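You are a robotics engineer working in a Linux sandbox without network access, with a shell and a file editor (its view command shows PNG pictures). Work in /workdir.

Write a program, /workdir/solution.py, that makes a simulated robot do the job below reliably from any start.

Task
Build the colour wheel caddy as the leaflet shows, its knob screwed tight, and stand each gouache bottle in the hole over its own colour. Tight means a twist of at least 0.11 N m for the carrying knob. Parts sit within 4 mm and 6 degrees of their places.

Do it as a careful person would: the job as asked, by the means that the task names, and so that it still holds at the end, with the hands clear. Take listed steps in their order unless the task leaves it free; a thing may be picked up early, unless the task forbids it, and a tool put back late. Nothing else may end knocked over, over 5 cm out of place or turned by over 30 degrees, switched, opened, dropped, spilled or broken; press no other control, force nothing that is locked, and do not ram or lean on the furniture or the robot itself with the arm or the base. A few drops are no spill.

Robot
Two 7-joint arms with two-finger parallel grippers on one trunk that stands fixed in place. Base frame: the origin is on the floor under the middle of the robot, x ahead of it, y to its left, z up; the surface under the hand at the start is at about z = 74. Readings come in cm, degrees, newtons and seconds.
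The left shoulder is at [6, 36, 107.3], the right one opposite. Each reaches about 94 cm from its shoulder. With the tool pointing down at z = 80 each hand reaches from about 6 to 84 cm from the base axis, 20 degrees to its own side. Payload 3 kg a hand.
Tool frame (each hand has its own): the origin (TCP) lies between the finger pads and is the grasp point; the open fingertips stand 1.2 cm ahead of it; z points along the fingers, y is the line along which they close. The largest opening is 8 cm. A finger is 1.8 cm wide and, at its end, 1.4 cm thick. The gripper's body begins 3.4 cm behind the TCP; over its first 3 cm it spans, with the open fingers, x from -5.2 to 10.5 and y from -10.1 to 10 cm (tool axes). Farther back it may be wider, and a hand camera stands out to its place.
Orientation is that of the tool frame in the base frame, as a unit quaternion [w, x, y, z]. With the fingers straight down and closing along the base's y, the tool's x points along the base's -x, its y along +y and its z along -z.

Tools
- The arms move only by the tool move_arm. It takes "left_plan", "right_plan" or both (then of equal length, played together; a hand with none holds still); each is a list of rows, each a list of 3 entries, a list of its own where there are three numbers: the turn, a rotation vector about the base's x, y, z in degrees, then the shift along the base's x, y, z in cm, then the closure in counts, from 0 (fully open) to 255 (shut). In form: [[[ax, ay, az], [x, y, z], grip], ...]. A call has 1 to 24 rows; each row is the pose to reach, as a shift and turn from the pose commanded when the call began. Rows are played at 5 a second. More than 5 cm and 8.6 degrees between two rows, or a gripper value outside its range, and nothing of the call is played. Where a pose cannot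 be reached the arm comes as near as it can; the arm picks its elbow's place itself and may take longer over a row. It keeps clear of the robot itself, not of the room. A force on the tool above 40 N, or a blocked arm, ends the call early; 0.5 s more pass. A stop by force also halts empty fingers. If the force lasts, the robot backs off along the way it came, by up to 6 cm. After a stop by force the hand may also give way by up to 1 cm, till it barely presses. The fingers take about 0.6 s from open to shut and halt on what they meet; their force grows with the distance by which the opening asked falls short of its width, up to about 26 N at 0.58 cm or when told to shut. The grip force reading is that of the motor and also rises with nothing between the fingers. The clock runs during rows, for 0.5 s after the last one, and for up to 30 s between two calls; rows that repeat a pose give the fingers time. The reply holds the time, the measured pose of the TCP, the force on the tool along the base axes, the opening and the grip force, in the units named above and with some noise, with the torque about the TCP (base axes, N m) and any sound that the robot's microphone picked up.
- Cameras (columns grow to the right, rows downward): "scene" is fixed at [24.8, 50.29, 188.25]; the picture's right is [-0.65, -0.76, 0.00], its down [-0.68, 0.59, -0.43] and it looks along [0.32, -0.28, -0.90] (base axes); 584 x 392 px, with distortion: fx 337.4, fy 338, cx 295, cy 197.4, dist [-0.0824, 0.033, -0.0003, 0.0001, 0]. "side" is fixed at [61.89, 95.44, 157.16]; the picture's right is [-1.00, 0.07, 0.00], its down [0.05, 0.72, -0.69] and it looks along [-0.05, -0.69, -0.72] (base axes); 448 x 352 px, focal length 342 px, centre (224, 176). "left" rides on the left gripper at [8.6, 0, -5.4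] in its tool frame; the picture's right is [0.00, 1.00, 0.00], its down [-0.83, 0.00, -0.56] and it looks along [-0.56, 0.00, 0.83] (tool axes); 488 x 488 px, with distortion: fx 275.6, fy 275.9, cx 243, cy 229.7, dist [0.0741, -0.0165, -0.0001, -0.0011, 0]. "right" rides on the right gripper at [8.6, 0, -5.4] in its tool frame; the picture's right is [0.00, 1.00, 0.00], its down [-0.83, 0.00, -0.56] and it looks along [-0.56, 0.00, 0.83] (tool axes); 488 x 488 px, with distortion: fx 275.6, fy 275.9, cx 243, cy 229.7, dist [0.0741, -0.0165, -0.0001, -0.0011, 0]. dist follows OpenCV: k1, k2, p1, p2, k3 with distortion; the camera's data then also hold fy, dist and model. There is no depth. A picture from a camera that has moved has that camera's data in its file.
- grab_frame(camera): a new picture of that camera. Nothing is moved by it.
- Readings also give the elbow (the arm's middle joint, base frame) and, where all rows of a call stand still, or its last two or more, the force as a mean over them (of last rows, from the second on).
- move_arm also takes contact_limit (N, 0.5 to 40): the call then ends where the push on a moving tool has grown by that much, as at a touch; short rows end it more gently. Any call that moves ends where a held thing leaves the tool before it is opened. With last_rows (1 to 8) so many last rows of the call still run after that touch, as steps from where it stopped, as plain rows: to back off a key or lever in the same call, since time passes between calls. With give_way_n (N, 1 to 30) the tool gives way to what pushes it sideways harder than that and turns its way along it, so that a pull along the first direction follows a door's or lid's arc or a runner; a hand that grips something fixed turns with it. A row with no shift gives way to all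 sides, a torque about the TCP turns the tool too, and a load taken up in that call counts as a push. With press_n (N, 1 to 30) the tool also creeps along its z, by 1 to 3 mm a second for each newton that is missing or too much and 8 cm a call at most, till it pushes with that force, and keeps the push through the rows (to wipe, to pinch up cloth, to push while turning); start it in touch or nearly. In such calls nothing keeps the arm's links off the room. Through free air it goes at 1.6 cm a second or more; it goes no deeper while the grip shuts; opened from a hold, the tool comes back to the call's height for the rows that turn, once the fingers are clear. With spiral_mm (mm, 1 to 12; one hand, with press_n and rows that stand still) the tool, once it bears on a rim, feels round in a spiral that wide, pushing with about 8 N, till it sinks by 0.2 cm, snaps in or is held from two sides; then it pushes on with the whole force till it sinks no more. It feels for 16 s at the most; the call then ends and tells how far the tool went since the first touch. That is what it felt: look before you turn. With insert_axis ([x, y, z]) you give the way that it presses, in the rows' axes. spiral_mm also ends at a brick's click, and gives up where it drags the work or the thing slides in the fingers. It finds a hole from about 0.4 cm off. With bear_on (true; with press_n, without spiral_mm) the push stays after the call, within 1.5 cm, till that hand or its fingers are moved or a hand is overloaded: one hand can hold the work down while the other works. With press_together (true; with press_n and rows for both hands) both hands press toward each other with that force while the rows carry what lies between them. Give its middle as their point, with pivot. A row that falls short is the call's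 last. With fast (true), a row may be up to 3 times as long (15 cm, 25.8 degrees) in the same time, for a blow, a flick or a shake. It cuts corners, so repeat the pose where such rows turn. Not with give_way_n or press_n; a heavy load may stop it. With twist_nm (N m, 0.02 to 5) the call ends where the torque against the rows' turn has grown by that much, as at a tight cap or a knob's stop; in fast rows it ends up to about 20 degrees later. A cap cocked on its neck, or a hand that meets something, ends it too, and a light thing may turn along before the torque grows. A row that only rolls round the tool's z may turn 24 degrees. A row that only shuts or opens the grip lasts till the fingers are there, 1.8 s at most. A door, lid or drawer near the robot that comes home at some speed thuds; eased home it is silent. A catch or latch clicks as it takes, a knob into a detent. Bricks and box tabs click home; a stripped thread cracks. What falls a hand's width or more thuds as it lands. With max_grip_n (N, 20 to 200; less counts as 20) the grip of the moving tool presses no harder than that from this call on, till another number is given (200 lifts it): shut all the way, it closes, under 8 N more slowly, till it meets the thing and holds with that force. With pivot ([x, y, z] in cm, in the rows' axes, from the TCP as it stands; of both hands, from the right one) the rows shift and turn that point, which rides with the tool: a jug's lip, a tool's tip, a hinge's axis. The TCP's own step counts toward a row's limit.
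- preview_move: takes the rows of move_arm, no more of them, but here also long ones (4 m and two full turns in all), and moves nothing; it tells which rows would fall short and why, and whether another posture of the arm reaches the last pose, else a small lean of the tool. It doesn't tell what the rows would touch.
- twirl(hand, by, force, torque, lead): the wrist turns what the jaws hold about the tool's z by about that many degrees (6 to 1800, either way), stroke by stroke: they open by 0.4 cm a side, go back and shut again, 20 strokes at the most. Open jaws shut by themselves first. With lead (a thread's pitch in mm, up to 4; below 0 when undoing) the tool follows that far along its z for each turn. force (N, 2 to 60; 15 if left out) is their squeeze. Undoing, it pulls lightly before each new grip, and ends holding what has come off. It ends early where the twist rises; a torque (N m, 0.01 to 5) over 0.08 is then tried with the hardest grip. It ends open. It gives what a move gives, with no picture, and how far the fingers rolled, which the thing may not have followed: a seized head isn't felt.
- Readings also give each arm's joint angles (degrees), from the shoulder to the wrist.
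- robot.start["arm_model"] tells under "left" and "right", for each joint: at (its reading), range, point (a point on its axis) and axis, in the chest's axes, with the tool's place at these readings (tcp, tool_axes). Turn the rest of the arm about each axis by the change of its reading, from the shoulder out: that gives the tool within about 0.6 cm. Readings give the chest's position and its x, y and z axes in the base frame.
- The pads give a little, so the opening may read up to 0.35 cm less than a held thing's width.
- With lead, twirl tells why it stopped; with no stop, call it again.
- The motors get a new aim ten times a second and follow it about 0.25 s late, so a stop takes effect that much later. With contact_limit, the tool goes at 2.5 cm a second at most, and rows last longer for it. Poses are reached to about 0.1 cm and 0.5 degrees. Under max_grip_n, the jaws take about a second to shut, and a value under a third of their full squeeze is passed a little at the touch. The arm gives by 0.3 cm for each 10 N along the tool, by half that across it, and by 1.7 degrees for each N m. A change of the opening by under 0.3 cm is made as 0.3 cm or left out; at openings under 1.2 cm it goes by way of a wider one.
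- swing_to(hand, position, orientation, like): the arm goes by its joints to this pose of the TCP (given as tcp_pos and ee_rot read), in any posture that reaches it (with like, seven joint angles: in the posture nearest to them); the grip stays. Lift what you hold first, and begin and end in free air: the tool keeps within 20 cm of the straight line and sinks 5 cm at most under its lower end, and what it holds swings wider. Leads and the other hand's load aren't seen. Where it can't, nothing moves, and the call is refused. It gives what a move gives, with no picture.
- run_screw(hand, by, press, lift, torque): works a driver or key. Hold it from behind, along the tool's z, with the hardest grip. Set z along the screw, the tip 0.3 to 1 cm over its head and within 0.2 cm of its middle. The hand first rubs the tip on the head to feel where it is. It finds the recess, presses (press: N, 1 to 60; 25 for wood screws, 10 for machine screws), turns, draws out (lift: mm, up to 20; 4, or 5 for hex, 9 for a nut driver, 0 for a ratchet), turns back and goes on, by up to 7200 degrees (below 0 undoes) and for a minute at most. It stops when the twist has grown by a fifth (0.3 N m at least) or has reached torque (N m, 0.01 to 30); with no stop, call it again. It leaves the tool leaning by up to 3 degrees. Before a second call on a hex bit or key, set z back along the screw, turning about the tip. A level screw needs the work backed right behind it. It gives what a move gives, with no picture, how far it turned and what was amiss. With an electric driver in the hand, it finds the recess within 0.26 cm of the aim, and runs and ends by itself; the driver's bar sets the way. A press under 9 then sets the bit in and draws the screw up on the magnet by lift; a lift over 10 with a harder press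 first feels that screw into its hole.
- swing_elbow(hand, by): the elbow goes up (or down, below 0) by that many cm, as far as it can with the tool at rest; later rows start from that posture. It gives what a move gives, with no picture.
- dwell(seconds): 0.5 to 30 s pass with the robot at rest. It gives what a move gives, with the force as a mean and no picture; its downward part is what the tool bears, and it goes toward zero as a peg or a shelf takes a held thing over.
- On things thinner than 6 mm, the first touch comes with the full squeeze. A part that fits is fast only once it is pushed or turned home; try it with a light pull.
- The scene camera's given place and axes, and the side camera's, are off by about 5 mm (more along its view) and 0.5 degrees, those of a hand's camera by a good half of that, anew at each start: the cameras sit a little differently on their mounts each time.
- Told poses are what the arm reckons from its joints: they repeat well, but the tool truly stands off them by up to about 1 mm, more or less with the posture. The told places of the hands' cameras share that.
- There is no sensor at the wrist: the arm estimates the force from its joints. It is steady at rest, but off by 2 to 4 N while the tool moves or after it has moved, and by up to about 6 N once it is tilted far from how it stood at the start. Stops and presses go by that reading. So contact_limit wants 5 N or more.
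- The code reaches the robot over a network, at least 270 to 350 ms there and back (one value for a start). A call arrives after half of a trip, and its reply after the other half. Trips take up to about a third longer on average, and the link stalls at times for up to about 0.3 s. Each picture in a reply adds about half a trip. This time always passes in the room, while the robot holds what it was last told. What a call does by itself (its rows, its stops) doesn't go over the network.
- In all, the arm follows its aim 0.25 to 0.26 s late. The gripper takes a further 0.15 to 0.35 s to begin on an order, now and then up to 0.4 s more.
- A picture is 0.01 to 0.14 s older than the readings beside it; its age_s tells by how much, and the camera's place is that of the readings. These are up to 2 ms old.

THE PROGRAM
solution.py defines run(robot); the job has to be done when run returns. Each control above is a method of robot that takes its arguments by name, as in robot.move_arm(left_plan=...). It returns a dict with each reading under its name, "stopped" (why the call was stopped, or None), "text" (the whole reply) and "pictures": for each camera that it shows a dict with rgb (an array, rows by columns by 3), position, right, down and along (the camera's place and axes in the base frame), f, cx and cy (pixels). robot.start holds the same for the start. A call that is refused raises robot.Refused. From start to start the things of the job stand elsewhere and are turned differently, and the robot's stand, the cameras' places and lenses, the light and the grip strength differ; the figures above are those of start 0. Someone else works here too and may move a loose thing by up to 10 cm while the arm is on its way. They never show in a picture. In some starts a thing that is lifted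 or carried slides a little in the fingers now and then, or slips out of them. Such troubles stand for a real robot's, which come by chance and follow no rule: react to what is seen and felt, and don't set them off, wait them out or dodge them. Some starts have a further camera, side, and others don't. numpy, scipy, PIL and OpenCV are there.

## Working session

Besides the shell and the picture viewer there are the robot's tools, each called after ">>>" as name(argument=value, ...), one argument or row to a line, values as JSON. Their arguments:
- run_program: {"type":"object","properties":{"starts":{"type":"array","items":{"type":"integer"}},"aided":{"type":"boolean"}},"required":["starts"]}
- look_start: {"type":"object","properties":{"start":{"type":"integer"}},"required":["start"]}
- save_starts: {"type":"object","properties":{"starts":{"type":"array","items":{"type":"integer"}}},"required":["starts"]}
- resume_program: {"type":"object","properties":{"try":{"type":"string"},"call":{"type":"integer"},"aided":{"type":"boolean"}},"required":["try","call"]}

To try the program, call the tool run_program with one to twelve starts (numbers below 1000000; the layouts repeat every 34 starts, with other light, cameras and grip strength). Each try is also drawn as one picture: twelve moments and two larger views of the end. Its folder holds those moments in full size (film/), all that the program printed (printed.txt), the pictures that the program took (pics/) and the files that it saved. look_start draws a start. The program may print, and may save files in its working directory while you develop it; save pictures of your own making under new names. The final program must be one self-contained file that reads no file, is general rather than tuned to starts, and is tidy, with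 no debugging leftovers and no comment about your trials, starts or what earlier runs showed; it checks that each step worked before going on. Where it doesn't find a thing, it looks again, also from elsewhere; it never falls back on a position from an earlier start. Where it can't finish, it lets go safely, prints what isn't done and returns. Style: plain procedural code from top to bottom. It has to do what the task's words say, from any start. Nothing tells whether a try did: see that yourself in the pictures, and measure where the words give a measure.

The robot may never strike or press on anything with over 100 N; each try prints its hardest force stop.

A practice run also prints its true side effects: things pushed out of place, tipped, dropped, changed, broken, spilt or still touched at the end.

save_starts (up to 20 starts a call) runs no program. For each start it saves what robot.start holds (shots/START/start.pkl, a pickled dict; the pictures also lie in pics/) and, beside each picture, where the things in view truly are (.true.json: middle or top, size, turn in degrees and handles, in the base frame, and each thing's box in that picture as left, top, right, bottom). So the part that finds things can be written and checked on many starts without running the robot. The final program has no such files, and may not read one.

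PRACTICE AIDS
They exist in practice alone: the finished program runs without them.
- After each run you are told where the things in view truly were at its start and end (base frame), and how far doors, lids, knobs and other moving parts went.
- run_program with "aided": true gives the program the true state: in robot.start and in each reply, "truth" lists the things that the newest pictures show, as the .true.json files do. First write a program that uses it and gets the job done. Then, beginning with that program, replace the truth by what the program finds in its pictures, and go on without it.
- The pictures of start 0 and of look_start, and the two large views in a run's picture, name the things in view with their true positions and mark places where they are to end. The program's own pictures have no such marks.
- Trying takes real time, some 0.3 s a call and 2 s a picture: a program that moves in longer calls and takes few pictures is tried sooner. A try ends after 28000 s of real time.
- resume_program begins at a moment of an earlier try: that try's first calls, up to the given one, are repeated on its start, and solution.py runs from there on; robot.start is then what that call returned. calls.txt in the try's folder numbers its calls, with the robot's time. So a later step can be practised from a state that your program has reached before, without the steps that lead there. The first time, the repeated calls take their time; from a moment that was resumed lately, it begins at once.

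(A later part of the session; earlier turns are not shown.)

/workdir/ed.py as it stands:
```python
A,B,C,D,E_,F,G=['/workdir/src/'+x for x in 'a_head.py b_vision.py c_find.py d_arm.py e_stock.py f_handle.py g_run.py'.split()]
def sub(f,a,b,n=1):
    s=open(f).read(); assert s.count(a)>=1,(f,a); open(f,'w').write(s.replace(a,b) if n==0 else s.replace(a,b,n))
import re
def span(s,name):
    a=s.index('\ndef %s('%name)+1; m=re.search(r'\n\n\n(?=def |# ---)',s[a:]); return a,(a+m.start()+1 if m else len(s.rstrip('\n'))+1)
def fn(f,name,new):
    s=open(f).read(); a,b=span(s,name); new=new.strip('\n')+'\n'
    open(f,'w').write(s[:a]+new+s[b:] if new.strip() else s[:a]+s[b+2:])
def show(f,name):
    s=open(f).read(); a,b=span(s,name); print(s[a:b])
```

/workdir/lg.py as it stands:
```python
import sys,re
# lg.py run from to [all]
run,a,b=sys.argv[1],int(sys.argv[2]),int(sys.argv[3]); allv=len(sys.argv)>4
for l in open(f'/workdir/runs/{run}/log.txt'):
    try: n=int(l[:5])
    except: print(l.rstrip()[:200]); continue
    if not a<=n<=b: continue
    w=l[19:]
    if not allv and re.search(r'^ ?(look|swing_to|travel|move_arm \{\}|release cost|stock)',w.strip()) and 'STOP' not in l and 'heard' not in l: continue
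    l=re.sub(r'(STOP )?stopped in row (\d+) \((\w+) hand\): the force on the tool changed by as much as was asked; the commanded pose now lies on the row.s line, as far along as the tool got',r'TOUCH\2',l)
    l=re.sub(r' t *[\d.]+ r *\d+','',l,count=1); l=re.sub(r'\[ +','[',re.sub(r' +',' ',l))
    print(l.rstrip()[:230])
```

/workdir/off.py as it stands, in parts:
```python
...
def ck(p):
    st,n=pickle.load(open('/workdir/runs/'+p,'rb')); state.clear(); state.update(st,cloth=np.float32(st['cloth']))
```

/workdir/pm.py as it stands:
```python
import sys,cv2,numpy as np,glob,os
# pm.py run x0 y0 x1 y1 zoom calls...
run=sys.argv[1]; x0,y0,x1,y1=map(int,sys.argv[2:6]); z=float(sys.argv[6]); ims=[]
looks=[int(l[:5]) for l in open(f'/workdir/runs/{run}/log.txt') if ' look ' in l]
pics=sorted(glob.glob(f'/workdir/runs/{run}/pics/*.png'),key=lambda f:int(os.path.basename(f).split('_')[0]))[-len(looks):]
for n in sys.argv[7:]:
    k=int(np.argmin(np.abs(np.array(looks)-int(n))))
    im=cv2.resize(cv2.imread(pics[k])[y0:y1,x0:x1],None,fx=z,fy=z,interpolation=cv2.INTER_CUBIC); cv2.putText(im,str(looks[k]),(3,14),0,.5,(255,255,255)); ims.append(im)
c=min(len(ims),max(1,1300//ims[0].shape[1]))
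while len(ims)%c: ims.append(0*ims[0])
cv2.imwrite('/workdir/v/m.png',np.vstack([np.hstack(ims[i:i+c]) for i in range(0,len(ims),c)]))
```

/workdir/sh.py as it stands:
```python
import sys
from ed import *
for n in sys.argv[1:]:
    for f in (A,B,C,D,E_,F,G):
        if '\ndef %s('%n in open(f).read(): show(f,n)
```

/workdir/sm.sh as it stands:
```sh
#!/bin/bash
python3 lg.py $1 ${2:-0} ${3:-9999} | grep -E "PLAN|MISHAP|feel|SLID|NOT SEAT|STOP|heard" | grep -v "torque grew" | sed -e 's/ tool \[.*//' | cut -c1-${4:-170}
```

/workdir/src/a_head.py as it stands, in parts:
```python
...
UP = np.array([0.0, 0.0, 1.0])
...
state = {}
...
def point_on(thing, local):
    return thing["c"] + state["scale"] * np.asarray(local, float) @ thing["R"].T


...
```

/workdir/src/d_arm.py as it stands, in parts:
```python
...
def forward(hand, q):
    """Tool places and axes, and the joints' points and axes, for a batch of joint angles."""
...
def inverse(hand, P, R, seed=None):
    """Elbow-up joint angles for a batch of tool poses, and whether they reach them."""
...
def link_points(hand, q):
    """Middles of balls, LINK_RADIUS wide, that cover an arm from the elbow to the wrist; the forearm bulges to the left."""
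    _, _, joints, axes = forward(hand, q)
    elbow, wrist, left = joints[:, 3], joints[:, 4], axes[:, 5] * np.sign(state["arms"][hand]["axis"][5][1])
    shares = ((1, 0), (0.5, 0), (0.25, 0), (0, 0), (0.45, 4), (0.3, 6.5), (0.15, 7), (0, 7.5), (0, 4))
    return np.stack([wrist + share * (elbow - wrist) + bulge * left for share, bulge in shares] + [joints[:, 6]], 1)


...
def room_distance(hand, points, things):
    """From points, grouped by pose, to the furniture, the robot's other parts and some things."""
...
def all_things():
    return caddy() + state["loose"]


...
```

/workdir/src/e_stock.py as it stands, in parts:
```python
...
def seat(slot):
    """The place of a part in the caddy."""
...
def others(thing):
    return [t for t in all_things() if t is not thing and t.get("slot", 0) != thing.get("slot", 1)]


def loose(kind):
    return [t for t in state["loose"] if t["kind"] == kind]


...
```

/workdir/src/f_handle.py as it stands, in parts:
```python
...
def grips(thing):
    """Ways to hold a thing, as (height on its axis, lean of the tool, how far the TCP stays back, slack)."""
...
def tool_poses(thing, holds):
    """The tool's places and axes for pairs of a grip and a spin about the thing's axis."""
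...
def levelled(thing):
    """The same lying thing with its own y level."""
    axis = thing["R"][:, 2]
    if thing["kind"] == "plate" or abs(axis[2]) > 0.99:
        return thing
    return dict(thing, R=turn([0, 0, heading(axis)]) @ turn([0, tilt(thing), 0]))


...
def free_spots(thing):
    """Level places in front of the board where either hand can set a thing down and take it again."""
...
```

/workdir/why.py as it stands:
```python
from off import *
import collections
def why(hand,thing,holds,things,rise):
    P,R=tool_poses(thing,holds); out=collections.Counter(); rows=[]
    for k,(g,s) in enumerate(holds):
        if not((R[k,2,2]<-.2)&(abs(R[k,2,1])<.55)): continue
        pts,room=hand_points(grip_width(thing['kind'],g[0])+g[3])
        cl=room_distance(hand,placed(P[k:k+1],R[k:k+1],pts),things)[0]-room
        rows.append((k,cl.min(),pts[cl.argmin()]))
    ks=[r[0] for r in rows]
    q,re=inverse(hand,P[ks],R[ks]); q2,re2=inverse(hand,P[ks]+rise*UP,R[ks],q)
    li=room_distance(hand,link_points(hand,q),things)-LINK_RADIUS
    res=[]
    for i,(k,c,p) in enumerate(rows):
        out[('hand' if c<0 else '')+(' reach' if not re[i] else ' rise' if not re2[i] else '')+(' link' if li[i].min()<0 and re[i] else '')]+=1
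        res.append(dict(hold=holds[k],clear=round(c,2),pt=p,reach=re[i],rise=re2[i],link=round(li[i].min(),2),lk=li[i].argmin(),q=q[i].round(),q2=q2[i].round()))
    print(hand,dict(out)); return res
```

View /workdir/v/m.png

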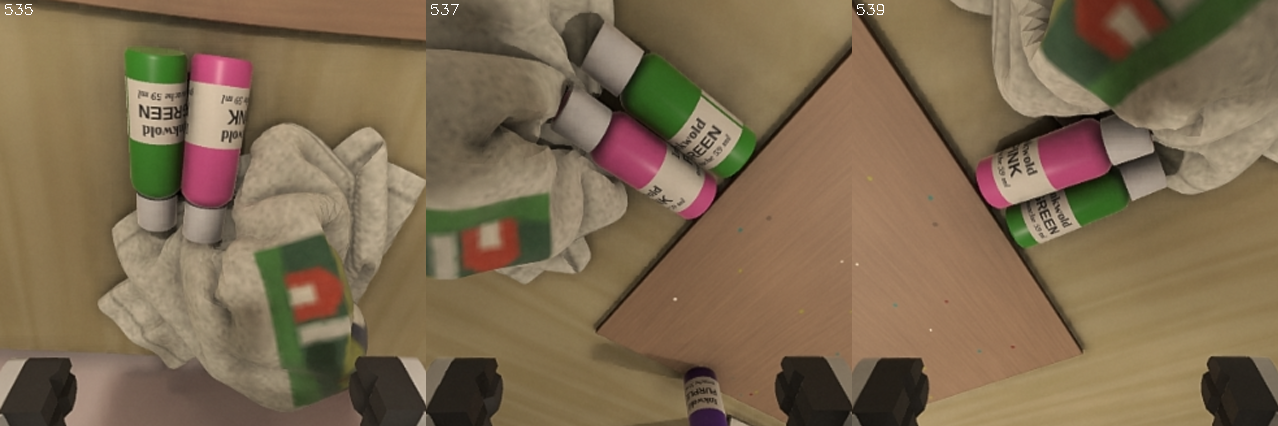

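```bash
cd /workdir && ./sm.sh 026_start33 480 1100 170 | grep -v feel; python3 lg.py 026_start33 480 1100 all | grep -E "follow bottle red|touch down" | cut -c1-150 | awk 'NR%1==0' | tail -42
```

```text
 502 PLAN bottle red [92.79 -27.7 75.96] tilt 90 right ((1.3, -105, 0.5, 2.0), (0)) cost 14.9 None [37.32 -10. 75.96] 90.0
 528 PLAN bottle red [42.06 -9.18 75.96] tilt 90 right ((2.6, -90, 0.5, 2.0), (0)) cost 13.6 None [54.68 10. 75.96] 90.0
 541 move_arm {} r [39.6, -9.28, 82.42] F [3.6, 1.4, -1.0] w 0.0 STOP stopped in row 2 (right hand): the held thing left the tool; the commanded pose is now the measured 
 541 MISHAP the right hand was stopped in row 2 (right hand): the held thing left the tool; the commanded pose is now the measured one at call 541
 566 PLAN bottle red [40.3 -9.1 75.96] tilt 90 right ((2.6, -90, 0.5, 2.0), (0)) cost 9.6 None [54.68 10. 75.96] 90.0
 591 PLAN bottle red [50.15 9.93 75.96] tilt 90 right ((2.6, -90, 0.5, 2.0), (0)) cost 13.6 None [37.32 -10. 75.96] 90.0
 609 hold bottle SLID 0.33 [-0.09 0. 0.14] turn [-0. 2.04 -0.08] score 0.68/0.68 gain 0.48/-0.31 TRUE[red e[0.07 -0.12 0.2 ] tilt 89.9/93]
 618 PLAN bottle red [41.87 -10.01 75.96] tilt 90 right ((2.6, -90, 0.5, 2.0), (0)) cost 17.6 None [54.68 10. 75.96] 90.0
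 636 hold bottle SLID 4.29 [0.32 -0. 1.91] turn [-0.01 28.31 -0.04] score 0.79/0.70 gain 0.52/-0.46 TRUE[red e[0.05 -0.02 0.08] tilt 89.8/93]
 645 PLAN bottle red [50.33 9.94 75.86] tilt 94 right ((2.6, -90, 0.5, 2.0), (0)) cost 21.8 None [37.32 -10. 75.96] 90.0
 673 PLAN bottle red [41.97 -9.95 75.9 ] tilt 97 right ((1.3, 90, 0.5, 2.0), (180)) cost 26.0 None [54.68 10. 75.96] 90.0
 480 follow bottle red [92.79 -27.7 76.06] moved [0.02 0.01 0.09] tilt 91.6 score 0.76 TRUE[red e[-0.01 -0.1 0.06] tilt 91.6/90]
 498 touch down [-0.01 0.04 -0.06]
 506 follow bottle red [92.71 -27.67 76.17] moved [-0.08 0.03 0.21] tilt 91.5 score 0.80 TRUE[red e[-0.09 -0.07 0.17] tilt 91.5/90]
 508 follow bottle red [92.85 -27.68 76.05] moved [0.14 -0.02 0.09] tilt 90.7 score 0.75 TRUE[red e[0.05 -0.08 0.05] tilt 90.7/90]
 524 touch down [-0.04 0.09 -0.09]
 528 follow bottle red [42.06 -9.18 75.93] moved [0.06 0.82 -0.04] tilt 90.3 score 0.71 TRUE[red e[0.26 -0.08 -0.07] tilt 90.3/90]
 533 follow bottle red [41.9 -9.21 76.01] moved [-0.16 -0.04 0.04] tilt 91.4 score 0.69 TRUE[red e[0.1 -0.11 0.01] tilt 91.4/90]
 535 follow bottle red [41.88 -9.21 76.08] moved [-0.02 -0. 0.11] tilt 91.1 score 0.67 TRUE[red e[0.08 -0.11 0.08] tilt 91.1/90]
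 566 follow bottle red [40.3 -9.1 75.99] moved [-0. -0.01 0.03] tilt 89.1 score 0.71 TRUE[red e[0. -0.1 -0.01] tilt 89.1/90]
 569 follow bottle red [40.32 -9.09 76.07] moved [0.01 0.01 0.11] tilt 91.5 score 0.71 TRUE[red e[0.02 -0.09 0.07] tilt 91.5/90]
 571 follow bottle red [40.34 -9.1 76.05] moved [0.02 -0.01 0.09] tilt 91.1 score 0.68 TRUE[red e[0.04 -0.1 0.05] tilt 91.1/90]
 587 touch down [0.1 -0.05 -0.09]
 591 follow bottle red [50.15 9.93 76.09] moved [0.15 -0.07 0.13] tilt 91.6 score 0.71 TRUE[red e[0.05 -0.07 0.09] tilt 91.6/90]
 596 follow bottle red [50.15 9.92 76.06] moved [-0. -0.01 0.1 ] tilt 91.7 score 0.69 TRUE[red e[0.05 -0.08 0.06] tilt 91.7/90]
 598 follow bottle red [50.14 9.94 76.05] moved [-0.01 0.02 0.09] tilt 91.3 score 0.66 TRUE[red e[0.04 -0.06 0.05] tilt 91.3/90]
 614 touch down [-0.04 -0.01 -0.08]
 618 follow bottle red [41.87 -10.01 75.98] moved [-0.13 -0.01 0.02] tilt 91.1 score 0.70 TRUE[red e[0.07 -0.11 -0.02] tilt 91.1/90]
 623 follow bottle red [41.86 -9.99 76. ] moved [-0. 0.01 0.03] tilt 91.4 score 0.72 TRUE[red e[0.06 -0.09 -0. ] tilt 91.4/90]
 625 follow bottle red [41.87 -10. 76.04] moved [0.01 -0.01 0.07] tilt 91.0 score 0.68 TRUE[red e[0.07 -0.1 0.04] tilt 91.0/90]
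 641 touch down [0.04 -0.03 -0. ]
 645 follow bottle red [50.33 9.94 75.86] moved [0.33 -0.06 -0.1 ] tilt 93.8 score 0.63 TRUE[red e[-0.87 -0.06 -0.14] tilt 93.8/90]
 650 follow bottle red [50.59 9.91 75.93] moved [0.26 -0.03 0.07] tilt 98.5 score 0.66 TRUE[red e[-0.61 -0.09 -0.07] tilt 98.5/90]
 652 follow bottle red [50.58 9.91 75.98] moved [-0.02 0.01 0.05] tilt 96.1 score 0.59 TRUE[red e[-0.62 -0.09 -0.02] tilt 96.1/90]
 669 touch down [0.02 0.03 0.36]
 673 follow bottle red [41.97 -9.95 75.9 ] moved [-0.03 0.05 -0.07] tilt 96.9 score 0.63 TRUE[red e[0.77 -0.05 -0.1 ] tilt 96.9/90]
 678 follow bottle red [42.3 -10.01 76.01] moved [0.33 -0.06 0.11] tilt 89.7 score 0.58 TRUE[red e[1.1 -0.11 0.01] tilt 89.7/90]
 680 follow bottle red [42.28 -10.01 76.05] moved [-0.02 0. 0.09] tilt 89.1 score 0.49 TRUE[red e[1.08 -0.11 0.05] tilt 89.1/90]
 696 touch down [-0. 0.03 -0.09]
 700 follow bottle red [50.01 9.97 76.1 ] moved [0.01 -0.03 0.14] tilt 89.9 score 0.41 TRUE[red e[-0.99 -0.13 0.1 ] tilt 89.9/90]
```

```bash
cd /workdir && cat > t.py <<'E'
from why import *
ck('026_start33/c_0591.pkl')
t=[b for b in loose('bottle') if b['paint']=='red'][0]
print({k:v for k,v in t.items() if k not in('R','home')},state['desk'],state['scale'])
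spots=free_spots(t); print(spots)
t=levelled(t)
holds=[(g,s) for g in grips(t) for s in (0,180) if g[0]>5 and g[3]>1]
r=why('right',t,holds,others(t),8)
for x in r: print(x['hold'],x['clear'],x['pt'],x['reach'],x['rise'],x['link'])
E
python3 t.py | cut -c1-200 | head -50
```

```text
{'kind': 'bottle', 'c': array([54.83,  9.98, 75.96]), 'seen': 100, 'score': np.float64(0.7071585467395992), 'merit': np.float64(1.3513709278653565), 'hue': np.float64(4.7961556750044965), 'paint': 're
[array([ 42.  , -10.  ,  74.48]), array([42.  , 10.  , 74.48]), array([ 50.  , -16.  ,  74.48])]
right {'hand reach': 16, 'hand': 48, '': 4, 'hand link': 4}
((5.9, 40, 0.1, 2.0), 180) -4.41 [10.5 -1.7 -3.9] False False 0.39
((5.9, 52, 0.1, 2.0), 180) -2.26 [10.5 -1.7 -3.9] False False 0.99
((5.9, 68, 0.1, 2.0), 180) -1.6 [  2.  -10.2  -3.6] True True 1.98
((5.9, 75, 0.1, 2.0), 180) -1.34 [  2.  -10.2  -3.6] True True 2.19
((5.9, 90, 0.1, 2.0), 180) -0.73 [  2.6 -10.2  -5.5] True True 2.42
((5.9, 105, 0.1, 2.0), 180) 0.2 [-0.9  -2.48  1.08] True True 2.08
((5.9, 120, 0.1, 2.0), 180) -0.38 [-4.1 -0.6 -3.9] True True 1.08
((5.9, 132, 0.1, 2.0), 180) -0.77 [-3.   0.6 -3.9] True True -0.04
((5.9, 160, 0.1, 2.0), 180) -2.42 [-5.2 -1.7 -3.9] False False 0.22
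((5.9, -40, 0.1, 2.0), 0) -1.65 [-1.  10.2 -3.6] True True 0.37
((5.9, -52, 0.1, 2.0), 0) -1.46 [-1.  10.2 -3.6] True True 0.98
((5.9, -68, 0.1, 2.0), 0) -1.6 [-2.  10.2 -3.6] True True 1.98
((5.9, -75, 0.1, 2.0), 0) -1.34 [-2.  10.2 -3.6] True True 2.19
((5.9, -90, 0.1, 2.0), 0) -0.73 [-2.6 10.2 -5.5] True True 2.42
((5.9, -105, 0.1, 2.0), 0) 0.2 [ 0.9  -2.48  1.08] True True 2.08
((5.9, -120, 0.1, 2.0), 0) -1.34 [10.5 -1.7 -3.9] True True 1.08
((5.9, -132, 0.1, 2.0), 0) -3.0 [10.5 -1.7 -3.9] True True -0.03
((5.9, -160, 0.1, 2.0), 0) -7.4 [10.5 -1.7 -3.9] False False 0.31
((5.9, 40, 0.5, 2.0), 180) -4.01 [10.5 -1.7 -3.9] False False 0.72
((5.9, 52, 0.5, 2.0), 180) -1.86 [10.5 -1.7 -3.9] False False 1.36
((5.9, 68, 0.5, 2.0), 180) -1.6 [  2.  -10.2  -3.6] True True 2.38
((5.9, 75, 0.5, 2.0), 180) -1.34 [  2.  -10.2  -3.6] True True 2.59
((5.9, 90, 0.5, 2.0), 180) -0.81 [  2.6 -10.2  -5.5] True True 2.8
((5.9, 105, 0.5, 2.0), 180) 0.47 [  2.  -10.2  -3.6] True True 2.48
((5.9, 120, 0.5, 2.0), 180) -0.01 [-4.1 -0.6 -3.9] True True 1.48
((5.9, 132, 0.5, 2.0), 180) -0.41 [-3.  -0.6 -3.9] True True 0.36
((5.9, 160, 0.5, 2.0), 180) -2.02 [-5.2 -1.7 -3.9] False False -2.11
((5.9, -40, 0.5, 2.0), 0) -1.65 [-1.  10.2 -3.6] True True 0.7
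((5.9, -52, 0.5, 2.0), 0) -1.46 [-1.  10.2 -3.6] True True 1.36
((5.9, -68, 0.5, 2.0), 0) -1.6 [-2.  10.2 -3.6] True True 2.38
((5.9, -75, 0.5, 2.0), 0) -1.34 [-2.  10.2 -3.6] True True 2.59
((5.9, -90, 0.5, 2.0), 0) -0.81 [-2.6 10.2 -5.5] True True 2.8
((5.9, -105, 0.5, 2.0), 0) 0.47 [-2.  10.2 -3.6] True True 2.48
((5.9, -120, 0.5, 2.0), 0) -0.94 [10.5 -1.7 -3.9] True True 1.48
((5.9, -132, 0.5, 2.0), 0) -2.6 [10.5 -1.7 -3.9] True True 0.36
((5.9, -160, 0.5, 2.0), 0) -7.0 [10.5 -1.7 -3.9] False False -1.86
((8.8, 40, 0.1, 2.0), 180) -4.41 [10.5 -1.7 -3.9] False False 1.85
((8.8, 52, 0.1, 2.0), 180) -2.26 [10.5 -1.7 -3.9] False False 2.26
((8.8, 68, 0.1, 2.0), 180) -1.56 [ -1.  -10.2  -3.6] True True 2.39
((8.8, 75, 0.1, 2.0), 180) -1.55 [  0.  -10.2  -3.6] True True 2.5
((8.8, 90, 0.1, 2.0), 180) -1.5 [  1.  -10.2  -3.6] True True 2.55
((8.8, 105, 0.1, 2.0), 180) -1.5 [  2.  -10.2  -3.6] True True 2.08
((8.8, 120, 0.1, 2.0), 180) -1.14 [  2.  -10.2  -3.6] True True 1.08
((8.8, 132, 0.1, 2.0), 180) -1.28 [-4.1  0.6 -3.9] True True -0.15
((8.8, 160, 0.1, 2.0), 180) -2.42 [-5.2 -1.7 -3.9] False True -7.58
((8.8, -40, 0.1, 2.0), 0) -1.08 [ 2.  10.2 -3.6] True True 1.8
((8.8, -52, 0.1, 2.0), 0) -1.6 [ 2.  10.2 -3.6] True True 2.25
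```

```bash
cd /workdir && ./sm.sh 026_start8 420 700 170 | grep -v feel | grep PLAN;  python3 lg.py 026_start8 572 580 all | cut -c1-330; python3 lg.py 026_start8 593 599 all | cut -c1-330; ls runs/026_start8/c_0[56]* runs/026_start8/film
```

```text
 512 PLAN bottle yellow [86.24 -29.53 79.03] tilt 0 right ((9.0, -10, 0, 1.8), (45)) cost 1.9 yellow [70.41 -1.92 75.55] 0.0
 543 PLAN bottle red [81.02 -23.01 78.94] tilt 0 right ((9.0, -20, 0, 1.8), (0)) cost 1.4 red [65.39 5.39 75.51] 0.0
 574 PLAN bottle orange [91.26 5.3 79.02] tilt 0 left ((9.55, 52, 0, 1.8), (165)) cost 6.1 orange [66.64 0.62 75.5 ] 0.0
 595 PLAN bottle orange [91.27 5.27 79.06] tilt 0 left ((9.0, 52, 0, 1.8), (165)) cost 9.6 orange [66.68 0.63 75.53] 0.0
 623 PLAN bottle orange [91.27 5.25 79.05] tilt 0 left ((9.0, -52, 0, 1.8), (345)) cost 11.4 None [46. 0. 73.65] 0.0
 643 PLAN bottle orange [91.28 5.27 79.07] tilt 0 left ((9.55, 52, 0, 1.8), (165)) cost 13.5 orange [66.91 0.62 75.52] 0.0
 662 PLAN bottle orange [91.26 5.28 79.09] tilt 0 left ((9.0, -52, 0, 1.8), (345)) cost 15.0 None [46. 0. 73.65] 0.0
 572 look right
 573 move_arm {} r [65.32, 5.37, 95.98] F [-1.2, -2.4, -0.1] w 3.32
 574 look right
 574 plate [0.03 -0.04 -0.02] 0.10 score 0.87 300
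 574 base [-0. -0.02 -0.02] -0.01 score 0.87 90 TRUE[colour e[0.07 -0. -0. ] tilt 0.0/0]
 574 seated? red [0. 0.01 -0.04] tilt 0.4 score 0.72 146 TRUE[red e[0. -0.01 0.01] tilt 0.4/0]
 574 CHECKPOINT ['red']
 574 PLAN bottle orange [91.26 5.3 79.02] tilt 0 left ((9.55, 52, 0, 1.8), (165)) cost 6.1 orange [66.64 0.62 75.5 ] 0.0
 574 travel right [30. -38. 134.] level 13.5 detour 0 room 2.8 q [-5. -49. -0. 120. 0. 109. -5.]
 575 swing_to {'hand': 'right'}
 576 move_arm {}
 576 travel left [91.26 5.3 91.97] level 13.5 detour 0 room 2.8 q [21. 67. -3. 56. -15. 6. -160.]
 577 swing_to {'hand': 'left'} l [91.23, 5.3, 92.02] F [-0.9, -0.2, 0.5] w 8.0
 578 look left
 578 follow bottle orange [91.26 5.3 79.07] moved [-0. -0. 0.05] tilt 0.0 score 0.96 TRUE[orange e[0.06 -0. 0.07] tilt 0.0/0]
 579 move_arm {} l [90.96, 5.7, 89.73] F [-0.5, -0.5, -0.6] w 4.19 STOP stopped in row 4 (left hand): the arm was blocked (forearm on something outside); the commanded pose is now the measured one {'the left forearm leant on somet
 580 move_arm {} l [91.05, 5.58, 92.7] F [0.4, -0.5, -0.5] w 4.19 {'hardest press of base, trunk or arm so far': '39 N', 'stops so far': 1}
 580 MISHAP the left arm touched something at call 580
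 580 CHECKPOINT ['red']
 593 look left
 593 travel left [71.83 4.59 97.25] level 13.5 detour 0 room 2.8 q [26. 38. -0. 78. -0. 64. 86.]
 594 swing_to {'hand': 'left'} l [71.86, 4.55, 97.32] F [0.1, 0.0, -0.7] w 8.0 {'hardest press of base, trunk or arm so far': '39 N', 'stops so far': 1}
 595 look left
 595 plate [0.11 -0.04 0.03] -0.50 score 0.85 543
 595 base [0.08 -0.03 0.03] -0.48 score 0.88 173 TRUE[colour e[0.05 -0.03 0.02] tilt 0.0/0]
 595 seated? yellow [-0.05 -0.06 -0. ] tilt 0.6 score 0.78 214 TRUE[yellow e[0.06 -0.05 0.07] tilt 0.6/0]
 595 seated? red [-0.01 0.02 -0.02] tilt 0.4 score 0.76 206 TRUE[red e[-0.03 -0.07 0.06] tilt 0.4/0]
 595 follow bottle blue [74.41 -16.95 79.03] moved [0.02 -0.04 -0.11] tilt 0.0 score 0.78 TRUE[blue e[0.01 -0.15 0.03] tilt 0.0/0]
 595 follow bottle orange [91.27 5.27 79.06] moved [0.01 -0.02 -0.01] tilt 0.0 score 0.77 TRUE[orange e[0.07 -0.03 0.06] tilt 0.0/0]
 595 seated? orange [0.03 -0.01 0. ] tilt 0.4 score 0.16 332 TRUE[yellow e[-4.09 2.53 0.08] tilt 0.4/0]
 595 seated? green [-0. -0.01 0.83] tilt 0.7 score 0.21 537 TRUE[yellow e[4.88 1.19 0.91] tilt 0.7/0]
 595 seated? teal [0.06 0.02 -0. ] tilt 0.3 score 0.21 515 TRUE[yellow e[7.47 5.45 0.08] tilt 0.3/0]
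 595 seated? blue [-0.01 0.03 0. ] tilt 0.4 score 0.20 491 TRUE[red e[11.5 2.83 0.08] tilt 0.4/0]
 595 seated? purple [-0.02 0.04 -0.02] tilt 0.6 score 0.20 427 TRUE[red e[7.27 5.37 0.05] tilt 0.6/0]
 595 seated? pink [0.01 0.08 0. ] tilt 0.1 score 0.20 424 TRUE[red e[2.52 4.21 0.08] tilt 0.1/0]
 595 stock bottle blue 226 [74.41 -16.95 79.03] tilt 0 score 0.78 TRUE[blue e[0.01 -0.15 0.03] tilt 0.0/0]
 595 stock bottle pink 326 [69.37 -30.72 79.06] tilt 0 score 0.73 TRUE[pink e[-0.03 -0.22 0.06] tilt 0.0/0]
 595 stock bottle purple 262 [68.95 -18.2 79.13] tilt 0 score 0.76 TRUE[purple e[-0.05 -0. 0.13] tilt 0.0/0]
 595 stock bottle teal 176 [80.67 -29.43 78.99] tilt 0 score 0.64 TRUE[teal e[0.07 -0.03 -0.01] tilt 0.0/0]
 595 stock bottle orange 20 [91.27 5.27 79.06] tilt 0 score 0.77 TRUE[orange e[0.07 -0.03 0.06] tilt 0.0/0]
 595 stock bottle green 110 [91.94 -42.24 75.15] tilt 90 score 0.73 TRUE[green e[-0.06 0.06 -0.05] tilt 90.0/90]
 595 CHECKPOINT ['red']
 595 PLAN bottle orange [91.27 5.27 79.06] tilt 0 left ((9.0, 52, 0, 1.8), (165)) cost 9.6 orange [66.68 0.63 75.53] 0.0
 595 travel left [91.27 5.27 92.01] level 13.5 detour 0 room 2.8 q [21. 67. -3. 56. -15. 6. -160.]
 596 swing_to {'hand': 'left'} l [91.28, 5.35, 92.07] F [-1.2, -0.5, 0.4] w 8.0 {'hardest press of base, trunk or arm so far': '39 N', 'stops so far': 1}
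 597 look left
 597 follow bottle orange [91.26 5.3 79.05] moved [-0.01 0.02 -0.02] tilt 0.0 score 0.97 TRUE[orange e[0.06 -0. 0.05] tilt 0.0/0]
 598 move_arm {} l [91.49, 5.11, 88.65] F [-1.7, -0.8, -0.7] w 4.19 STOP stopped in row 4 (left hand): the arm was blocked (forearm on something outside); the commanded pose is now the measured one {'the left forearm leant on some
 599 move_arm {} l [91.46, 5.2, 91.37] F [-1.1, -0.4, -0.6] w 4.19 {'the left forearm leant on something, up to 11 N': '', 'hardest press of base, trunk or arm so far': '39 N', 'stops so far': 2}
 599 MISHAP the left arm touched something at call 599
 599 CHECKPOINT ['red']
runs/026_start8/c_0512.pkl
runs/026_start8/c_0543.pkl
runs/026_start8/c_0574.pkl
runs/026_start8/c_0580.pkl
runs/026_start8/c_0595.pkl
runs/026_start8/c_0599.pkl
runs/026_start8/c_0614.pkl
runs/026_start8/c_0628.pkl
runs/026_start8/c_0643.pkl
runs/026_start8/c_0647.pkl
runs/026_start8/c_0662.pkl

runs/026_start8/film:
00_0s.png
01_38s.png
02_91s.png
03_139s.png
04_199s.png
05_278s.png
06_427s.png
07_591s.png
08_740s.png
09_866s.png
10_1080s.png
11_1246s.png
```

```bash
cd /workdir && cat > t.py <<'E'
from why import *
for c,P in ((574,[90.96,5.7,89.73]),(595,[91.49,5.11,88.65]),(643,[91.6,5.28,88.55])):
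    ck('026_start8/c_%04d.pkl'%c)
    t=[b for b in loose('bottle') if b['paint']=='orange'][0]
    P0,R=tool_poses(t,[((9.55,52,0,1.8),165)])
    for p in (P0[0],np.array(P)):
        q,ok=inverse('left',p[None],R); L=link_points('left',q)
        print(p,q.round(),ok, R[0,:,2])
        print(' room',room_distance('left',L,all_things())[0], 'noth', room_distance('left',L,[])[0])
    J=forward('left',q)[2][0]
print(J); print(L[0]); print(seat('knob')['c'],point_on(seat('knob'),6.5*UP))
E
python3 t.py | cut -c1-200 | head -50
```

```text
[91.26  5.3  83.34] [[  20.   81.   -4.   42.  -16.    5. -159.]] [ True] [ 0.76 -0.2  -0.62]
 room [9.   9.   9.   7.95 9.   9.   9.   9.   9.   8.8 ] noth [9. 9. 9. 9. 9. 9. 9. 9. 9. 9.]
[90.96  5.7  89.73] [[  21.   69.   -4.   56.  -14.    3. -160.]] [ True] [ 0.76 -0.2  -0.62]
 room [9. 9. 9. 9. 9. 9. 9. 9. 9. 9.] noth [9. 9. 9. 9. 9. 9. 9. 9. 9. 9.]
[91.27  5.27 83.39] [[  20.   81.   -4.   42.  -16.    5. -159.]] [ True] [ 0.76 -0.2  -0.62]
 room [9.   9.   9.   7.96 9.   9.   9.   9.   9.   8.8 ] noth [9. 9. 9. 9. 9. 9. 9. 9. 9. 9.]
[91.49  5.11 88.65] [[  20.   73.   -3.   50.  -15.    5. -159.]] [ True] [ 0.76 -0.2  -0.62]
 room [9. 9. 9. 9. 9. 9. 9. 9. 9. 9.] noth [9. 9. 9. 9. 9. 9. 9. 9. 9. 9.]
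[91.28  5.27 83.4 ] [[  20.   82.   -4.   42.  -16.    5. -159.]] [ True] [ 0.76 -0.2  -0.62]
 room [9.   9.   9.   8.01 9.   9.   9.   9.   9.   8.8 ] noth [9. 9. 9. 9. 9. 9. 9. 9. 9. 9.]
[91.6   5.28 88.55] [[  20.   73.   -3.   50.  -15.    6. -160.]] [ True] [ 0.76 -0.2  -0.62]
 room [9. 9. 9. 9. 9. 9. 9. 9. 9. 9.] noth [9. 9. 9. 9. 9. 9. 9. 9. 9. 9.]
[[  6.01  36.02 107.31]
 [  6.01  36.02 107.31]
 [ 34.36  25.54 116.52]
 [ 36.78  25.16 108.64]
 [ 71.71  13.74  94.78]
 [ 71.71  13.74  94.78]
 [ 83.99   7.32  94.7 ]]
[[ 36.78  25.16 108.64]
 [ 54.24  19.45 101.71]
 [ 62.97  16.59  98.24]
 [ 71.71  13.74  94.78]
 [ 57.78  22.29 102.09]
 [ 64.13  22.71 100.69]
 [ 69.6   21.42  98.75]
 [ 75.06  20.13  96.8 ]
 [ 73.49  17.15  95.86]
 [ 83.99   7.32  94.7 ]]
[72.1   4.42 82.23] [72.1   4.42 88.41]
```

```bash
cd /workdir && sed -n '578,581p' runs/026_start8/calls.txt | cut -c1-400; cat > t.py <<'E'
from why import *
for c in (580,599,647):
    ck('026_start8/c_%04d.pkl'%c)
    q=np.array([state['reading']['left_joint angles']]); L=link_points('left',q)
    print(q,room_distance('left',L,all_things())[0], forward('left',q)[2][0][4])
print(state['leaflet'])
E
python3 t.py | cut -c1-200
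```

```text
578 1033.5 s grab_frame
579 1036.2 s move_arm
580 1037.4 s move_arm
581 1039.4 s move_arm
[[  19.8   65.4   -3.    58.1  -20.3    3.7 -155. ]] [9. 9. 9. 9. 9. 9. 9. 9. 9. 9.] [71.31 14.54 98.68]
[[  19.8   68.6   -2.4   53.9  -18.     5.3 -157.6]] [9. 9. 9. 9. 9. 9. 9. 9. 9. 9.] [71.64 13.93 97.5 ]
[[  19.4   68.7   -1.9   54.1  -18.8    5.1 -157.6]] [9. 9. 9. 9. 9. 9. 9. 9. 9. 9.] [71.64 14.13 97.24]
{'kind': 'leaflet', 'c': array([96.49,  1.15, 73.65]), 'R': array([[ 0.91,  0.09,  0.41],
       [-0.08,  1.  , -0.03],
       [-0.41, -0.  ,  0.91]]), 'seen': 702, 'score': np.float64(0.6010952816643769)}
```

View /workdir/runs/026_start8/film/10_1080s.png

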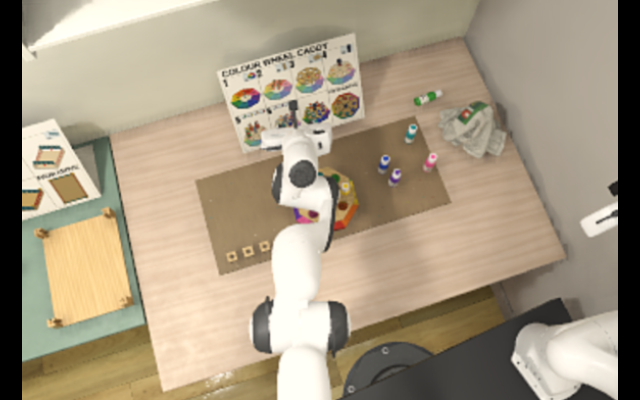

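```bash
cd /workdir && python3 lg.py 026_start20 508 520 all | cut -c1-200 | grep -v travel; python3 pm.py 026_start20 0 100 488 488 0.85 512 514 516;  python3 lg.py 026_start6 545 558 all | cut -c1-200 | tail -9
```

```text
 508 move_arm {}
 509 swing_to {'hand': 'right'} r [49.56, -29.79, 101.12] F [-0.2, -2.3, 2.2] w 7.99
 510 swing_to {'hand': 'right'} r [90.18, -18.64, 97.12] F [0.1, -2.8, 1.6] w 7.99
 511 move_arm {} r [90.31, -18.75, 91.25] F [0.7, -2.8, -0.8] w 7.99
 512 look right
 512 follow bottle green [90. -18.63 77.82] moved [-0.25 0.05 -0.53] tilt 0.0 score 0.59 TRUE[green e[0.2 0.07 -0.68] tilt 0.0/0]
 512 follow bottle purple [80.35 -20.18 78.44] moved [-0.32 0.06 0.04] tilt 0.0 score 0.80 TRUE[purple e[-0.05 -0.08 -0.06] tilt 0.0/0]
 512 follow bottle pink [88.73 -5.35 78.82] moved [-0.2 -0.02 -0.2 ] tilt 0.0 score 0.77 TRUE[pink e[-0.07 0.15 -0.18] tilt 0.0/0]
 513 move_arm {} r [90.0, -18.56, 84.66] F [1.0, -2.5, 0.4] w 4.22
 514 look right
 514 follow bottle green [89.93 -18.66 77.81] moved [-0.08 -0.03 -0.01] tilt 0.0 score 0.57 TRUE[green e[0.13 0.04 -0.69] tilt 0.0/0]
 515 move_arm {'contact_limit': 9} r [89.88, -18.72, 81.57] F [-1.1, -2.9, 0.4] w 4.22
 516 look right
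 516 at grip [-0.02 -0.01 0.12] 0.55 TRUE[green e[0.11 0.03 -0.56] tilt 0.0/0] tcp err [-0.05 -0.06 0.03]
 517 move_arm {} r [89.88, -18.72, 81.57] F [-1.15, -3.0, 0.4] w 2.82
 518 move_arm {} r [89.87, -18.72, 81.57] F [-1.17, -2.95, 0.37] w 4.22
 519 move_arm {} r [89.94, -18.68, 84.64] F [0.9, -2.4, -0.8] w 4.22
 519 MISHAP the grip on the bottle missed at call 519
 519 CHECKPOINT ['red']
 520 move_arm {} r [89.92, -18.65, 84.78] F [0.3, -2.27, -1.99] w 7.99
 556 look right
 556 follow bottle red [42. -12.08 76.01] moved [0. -0.08 -0.01] tilt 88.0 score 0.78 TRUE[red e[0. -0.08 0.01] tilt 88.0/90]
 556 CHECKPOINT ['orange']
 556 PLAN bottle red [42. -12.08 76.02] tilt 90 right ((8.8, -52, 0.5, 2.0), (0)) cost 7.6 None [44. -18. 74.45] 0.0
 557 move_arm {} r [45.64, -12.03, 83.55] F [0.97, -0.23, 0.39] w 7.95
 557 MISHAP no clear way for the right hand at call 557
 557 CHECKPOINT ['orange']
 557 travel right [39.68 -10.74 100.05] level 13.5 detour 0 room 2.8 q [37. -16. -0. 148. 0. 49. 67.]
 558 move_arm {} r [45.68, -12.03, 89.2] F [0.2, 1.0, -0.8] w 7.95
```

View /workdir/v/m.png

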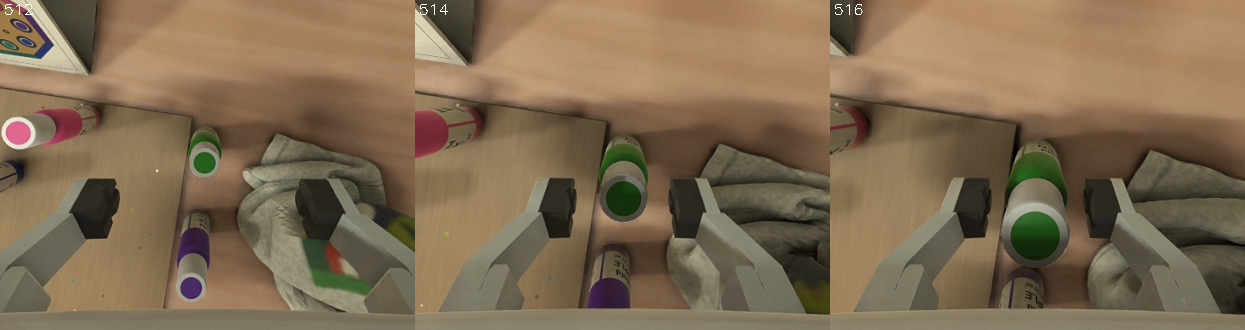

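```bash
cd /workdir && python3 sh.py refine polish best_fit fit find_standing_bottles
```

```text
def refine(seed, views, things, slack=0.6):
    """Fit a loose thing from a seed; one that stands upright keeps standing."""
    views = nearest_views(views, middle(seed), 6)
    if not views:
        return dict(seed, score=0.0, seen=0)
    twist = [1, 1, 5] if seed["kind"] == "plate" else 0 if abs(seed["R"][2, 2]) > 0.999 else 8
    reach = slack * views[0]["f"][0] / norm(camera(views[0])[0] - middle(seed))
    reaches = [r for r in (reach, 0.7 * reach, 0.45 * reach, 0.25 * reach) if r > 2.5] + [2.5, 2, 2]
    return fit(seed, views, slack, twist, reaches, solids_of(things))

def polish(thing, views, things):
    """Refit a lying thing from seeds around it for as long as that betters the fit."""
    while 30 < tilt(thing) < 150 and thing["score"] < 0.68:
        along, centre = unit(flat(thing["R"][:, 2])), middle(thing)
        nudges = [(0, 0, -13), (0, 0, 13), (-0.9, 0, 0), (0.9, 0, 0), (0, -0.5, 0), (0, 0.5, 0)]
        seeds = [dict(thing, c=centre + a * along + b * np.cross(UP, along) + turn([0, 0, yaw]) @ (thing["c"] - centre), R=turn([0, 0, yaw]) @ thing["R"])
                 for a, b, yaw in nudges]
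        best = max((refine(seed, views, things, 0.45) for seed in seeds), key=lambda t: t["score"])
        if best["score"] < thing["score"] + 0.04:
            break
        thing = best
    return thing

def best_fit(seeds, views, *how, **more):
    return max((fit(seed, views, *how, **more) for seed in seeds), key=lambda t: t["score"])

def fit(thing, views, shift, twist, reaches, solids=(), scale=0, mount=0):
    """Pull a thing's outline onto the edges in the views.

    shift and twist tell how far it may be off along and about the base's axes; scale and mount
    do so for the common scale and the camera's mount. The result's "score" is the share of its
    outline that lies on edges.
    """
    hand = views[0]["hand"]
    spread = np.r_[np.ones(3) * shift, np.ones(3) * twist, scale, np.ones(6) * mount]
    free = np.flatnonzero(spread)
    pivot = (middle(thing) - thing["c"]) @ thing["R"] / state["scale"]
    start, scale0, eye0 = middle(thing), state["scale"], state["eye"][hand]
    x = np.zeros(13)

    def posed(x):
        R, s = turn(x[3:6]) @ thing["R"], scale0 + x[6]
        return start + x[:3] - s * R @ pivot, R, s, (eye0 + x[7:] if np.any(mount) else None)

    def misses(x, found):
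        c, R, s, eye = posed(x)
        return np.concatenate([((project(v, c + s * p @ R.T, eye) - uv) * n).sum(1) for v, p, uv, n, _ in found])

    result = dict(thing, score=0.0, seen=0)
    for reach in reaches:
        found = []
        for view in views:
            points, tangents = visible_outline(result, view, solids)
            if len(points) > 3:
                uv, normal, weight, _ = find_edges(view, point_on(result, points), tangents @ result["R"].T, reach)
                found.append((view, points, uv, normal, weight))
        if not found:
            return dict(result, score=0.0, seen=0)
        strength = np.concatenate([f[4] for f in found])
        miss = misses(x, found)
        J = np.stack([(misses(x + 1e-3 * np.eye(13)[i], found) - miss) * 1e3 for i in free], 1)
        prior, step = np.diag(4 / spread[free] ** 2), np.zeros(len(free))
        for _ in range(6):
            w = strength / (1 + ((miss + J @ step) / (reach / 3)) ** 2) ** 2
            step = -np.linalg.solve(J.T @ (J * w[:, None]) + prior, J.T @ (w * miss) + prior @ x[free])
        x[free] += step
        c, R, state["scale"], eye = posed(x)
        if eye is not None:
            state["eye"][hand] = eye
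        result = dict(thing, c=c, R=R, seen=len(miss), score=np.mean(strength * np.exp(-(miss + J @ step) ** 2)))
    return result

def find_standing_bottles(views, things, floor):
    response, found = ring_response(views, floor, length("bottle"), (1.27, 0.89)), []
    for value, place, _ in peaks(lambda R: response, [0], 14, 2.5, free_floor(floor, things, 1)):
        bottle = refine(make("bottle", place), views, things + found, 0.4)
        cap = mean_likeness(side_colours(bottle, views, things + found, 8.3, 9.5), "white")
        if value > 0.25 and bottle["score"] > 0.5 and cap > 0.5 and abs(bottle["c"][2] - place[2]) < 0.9:
            found.append(bottle)
    return found
```

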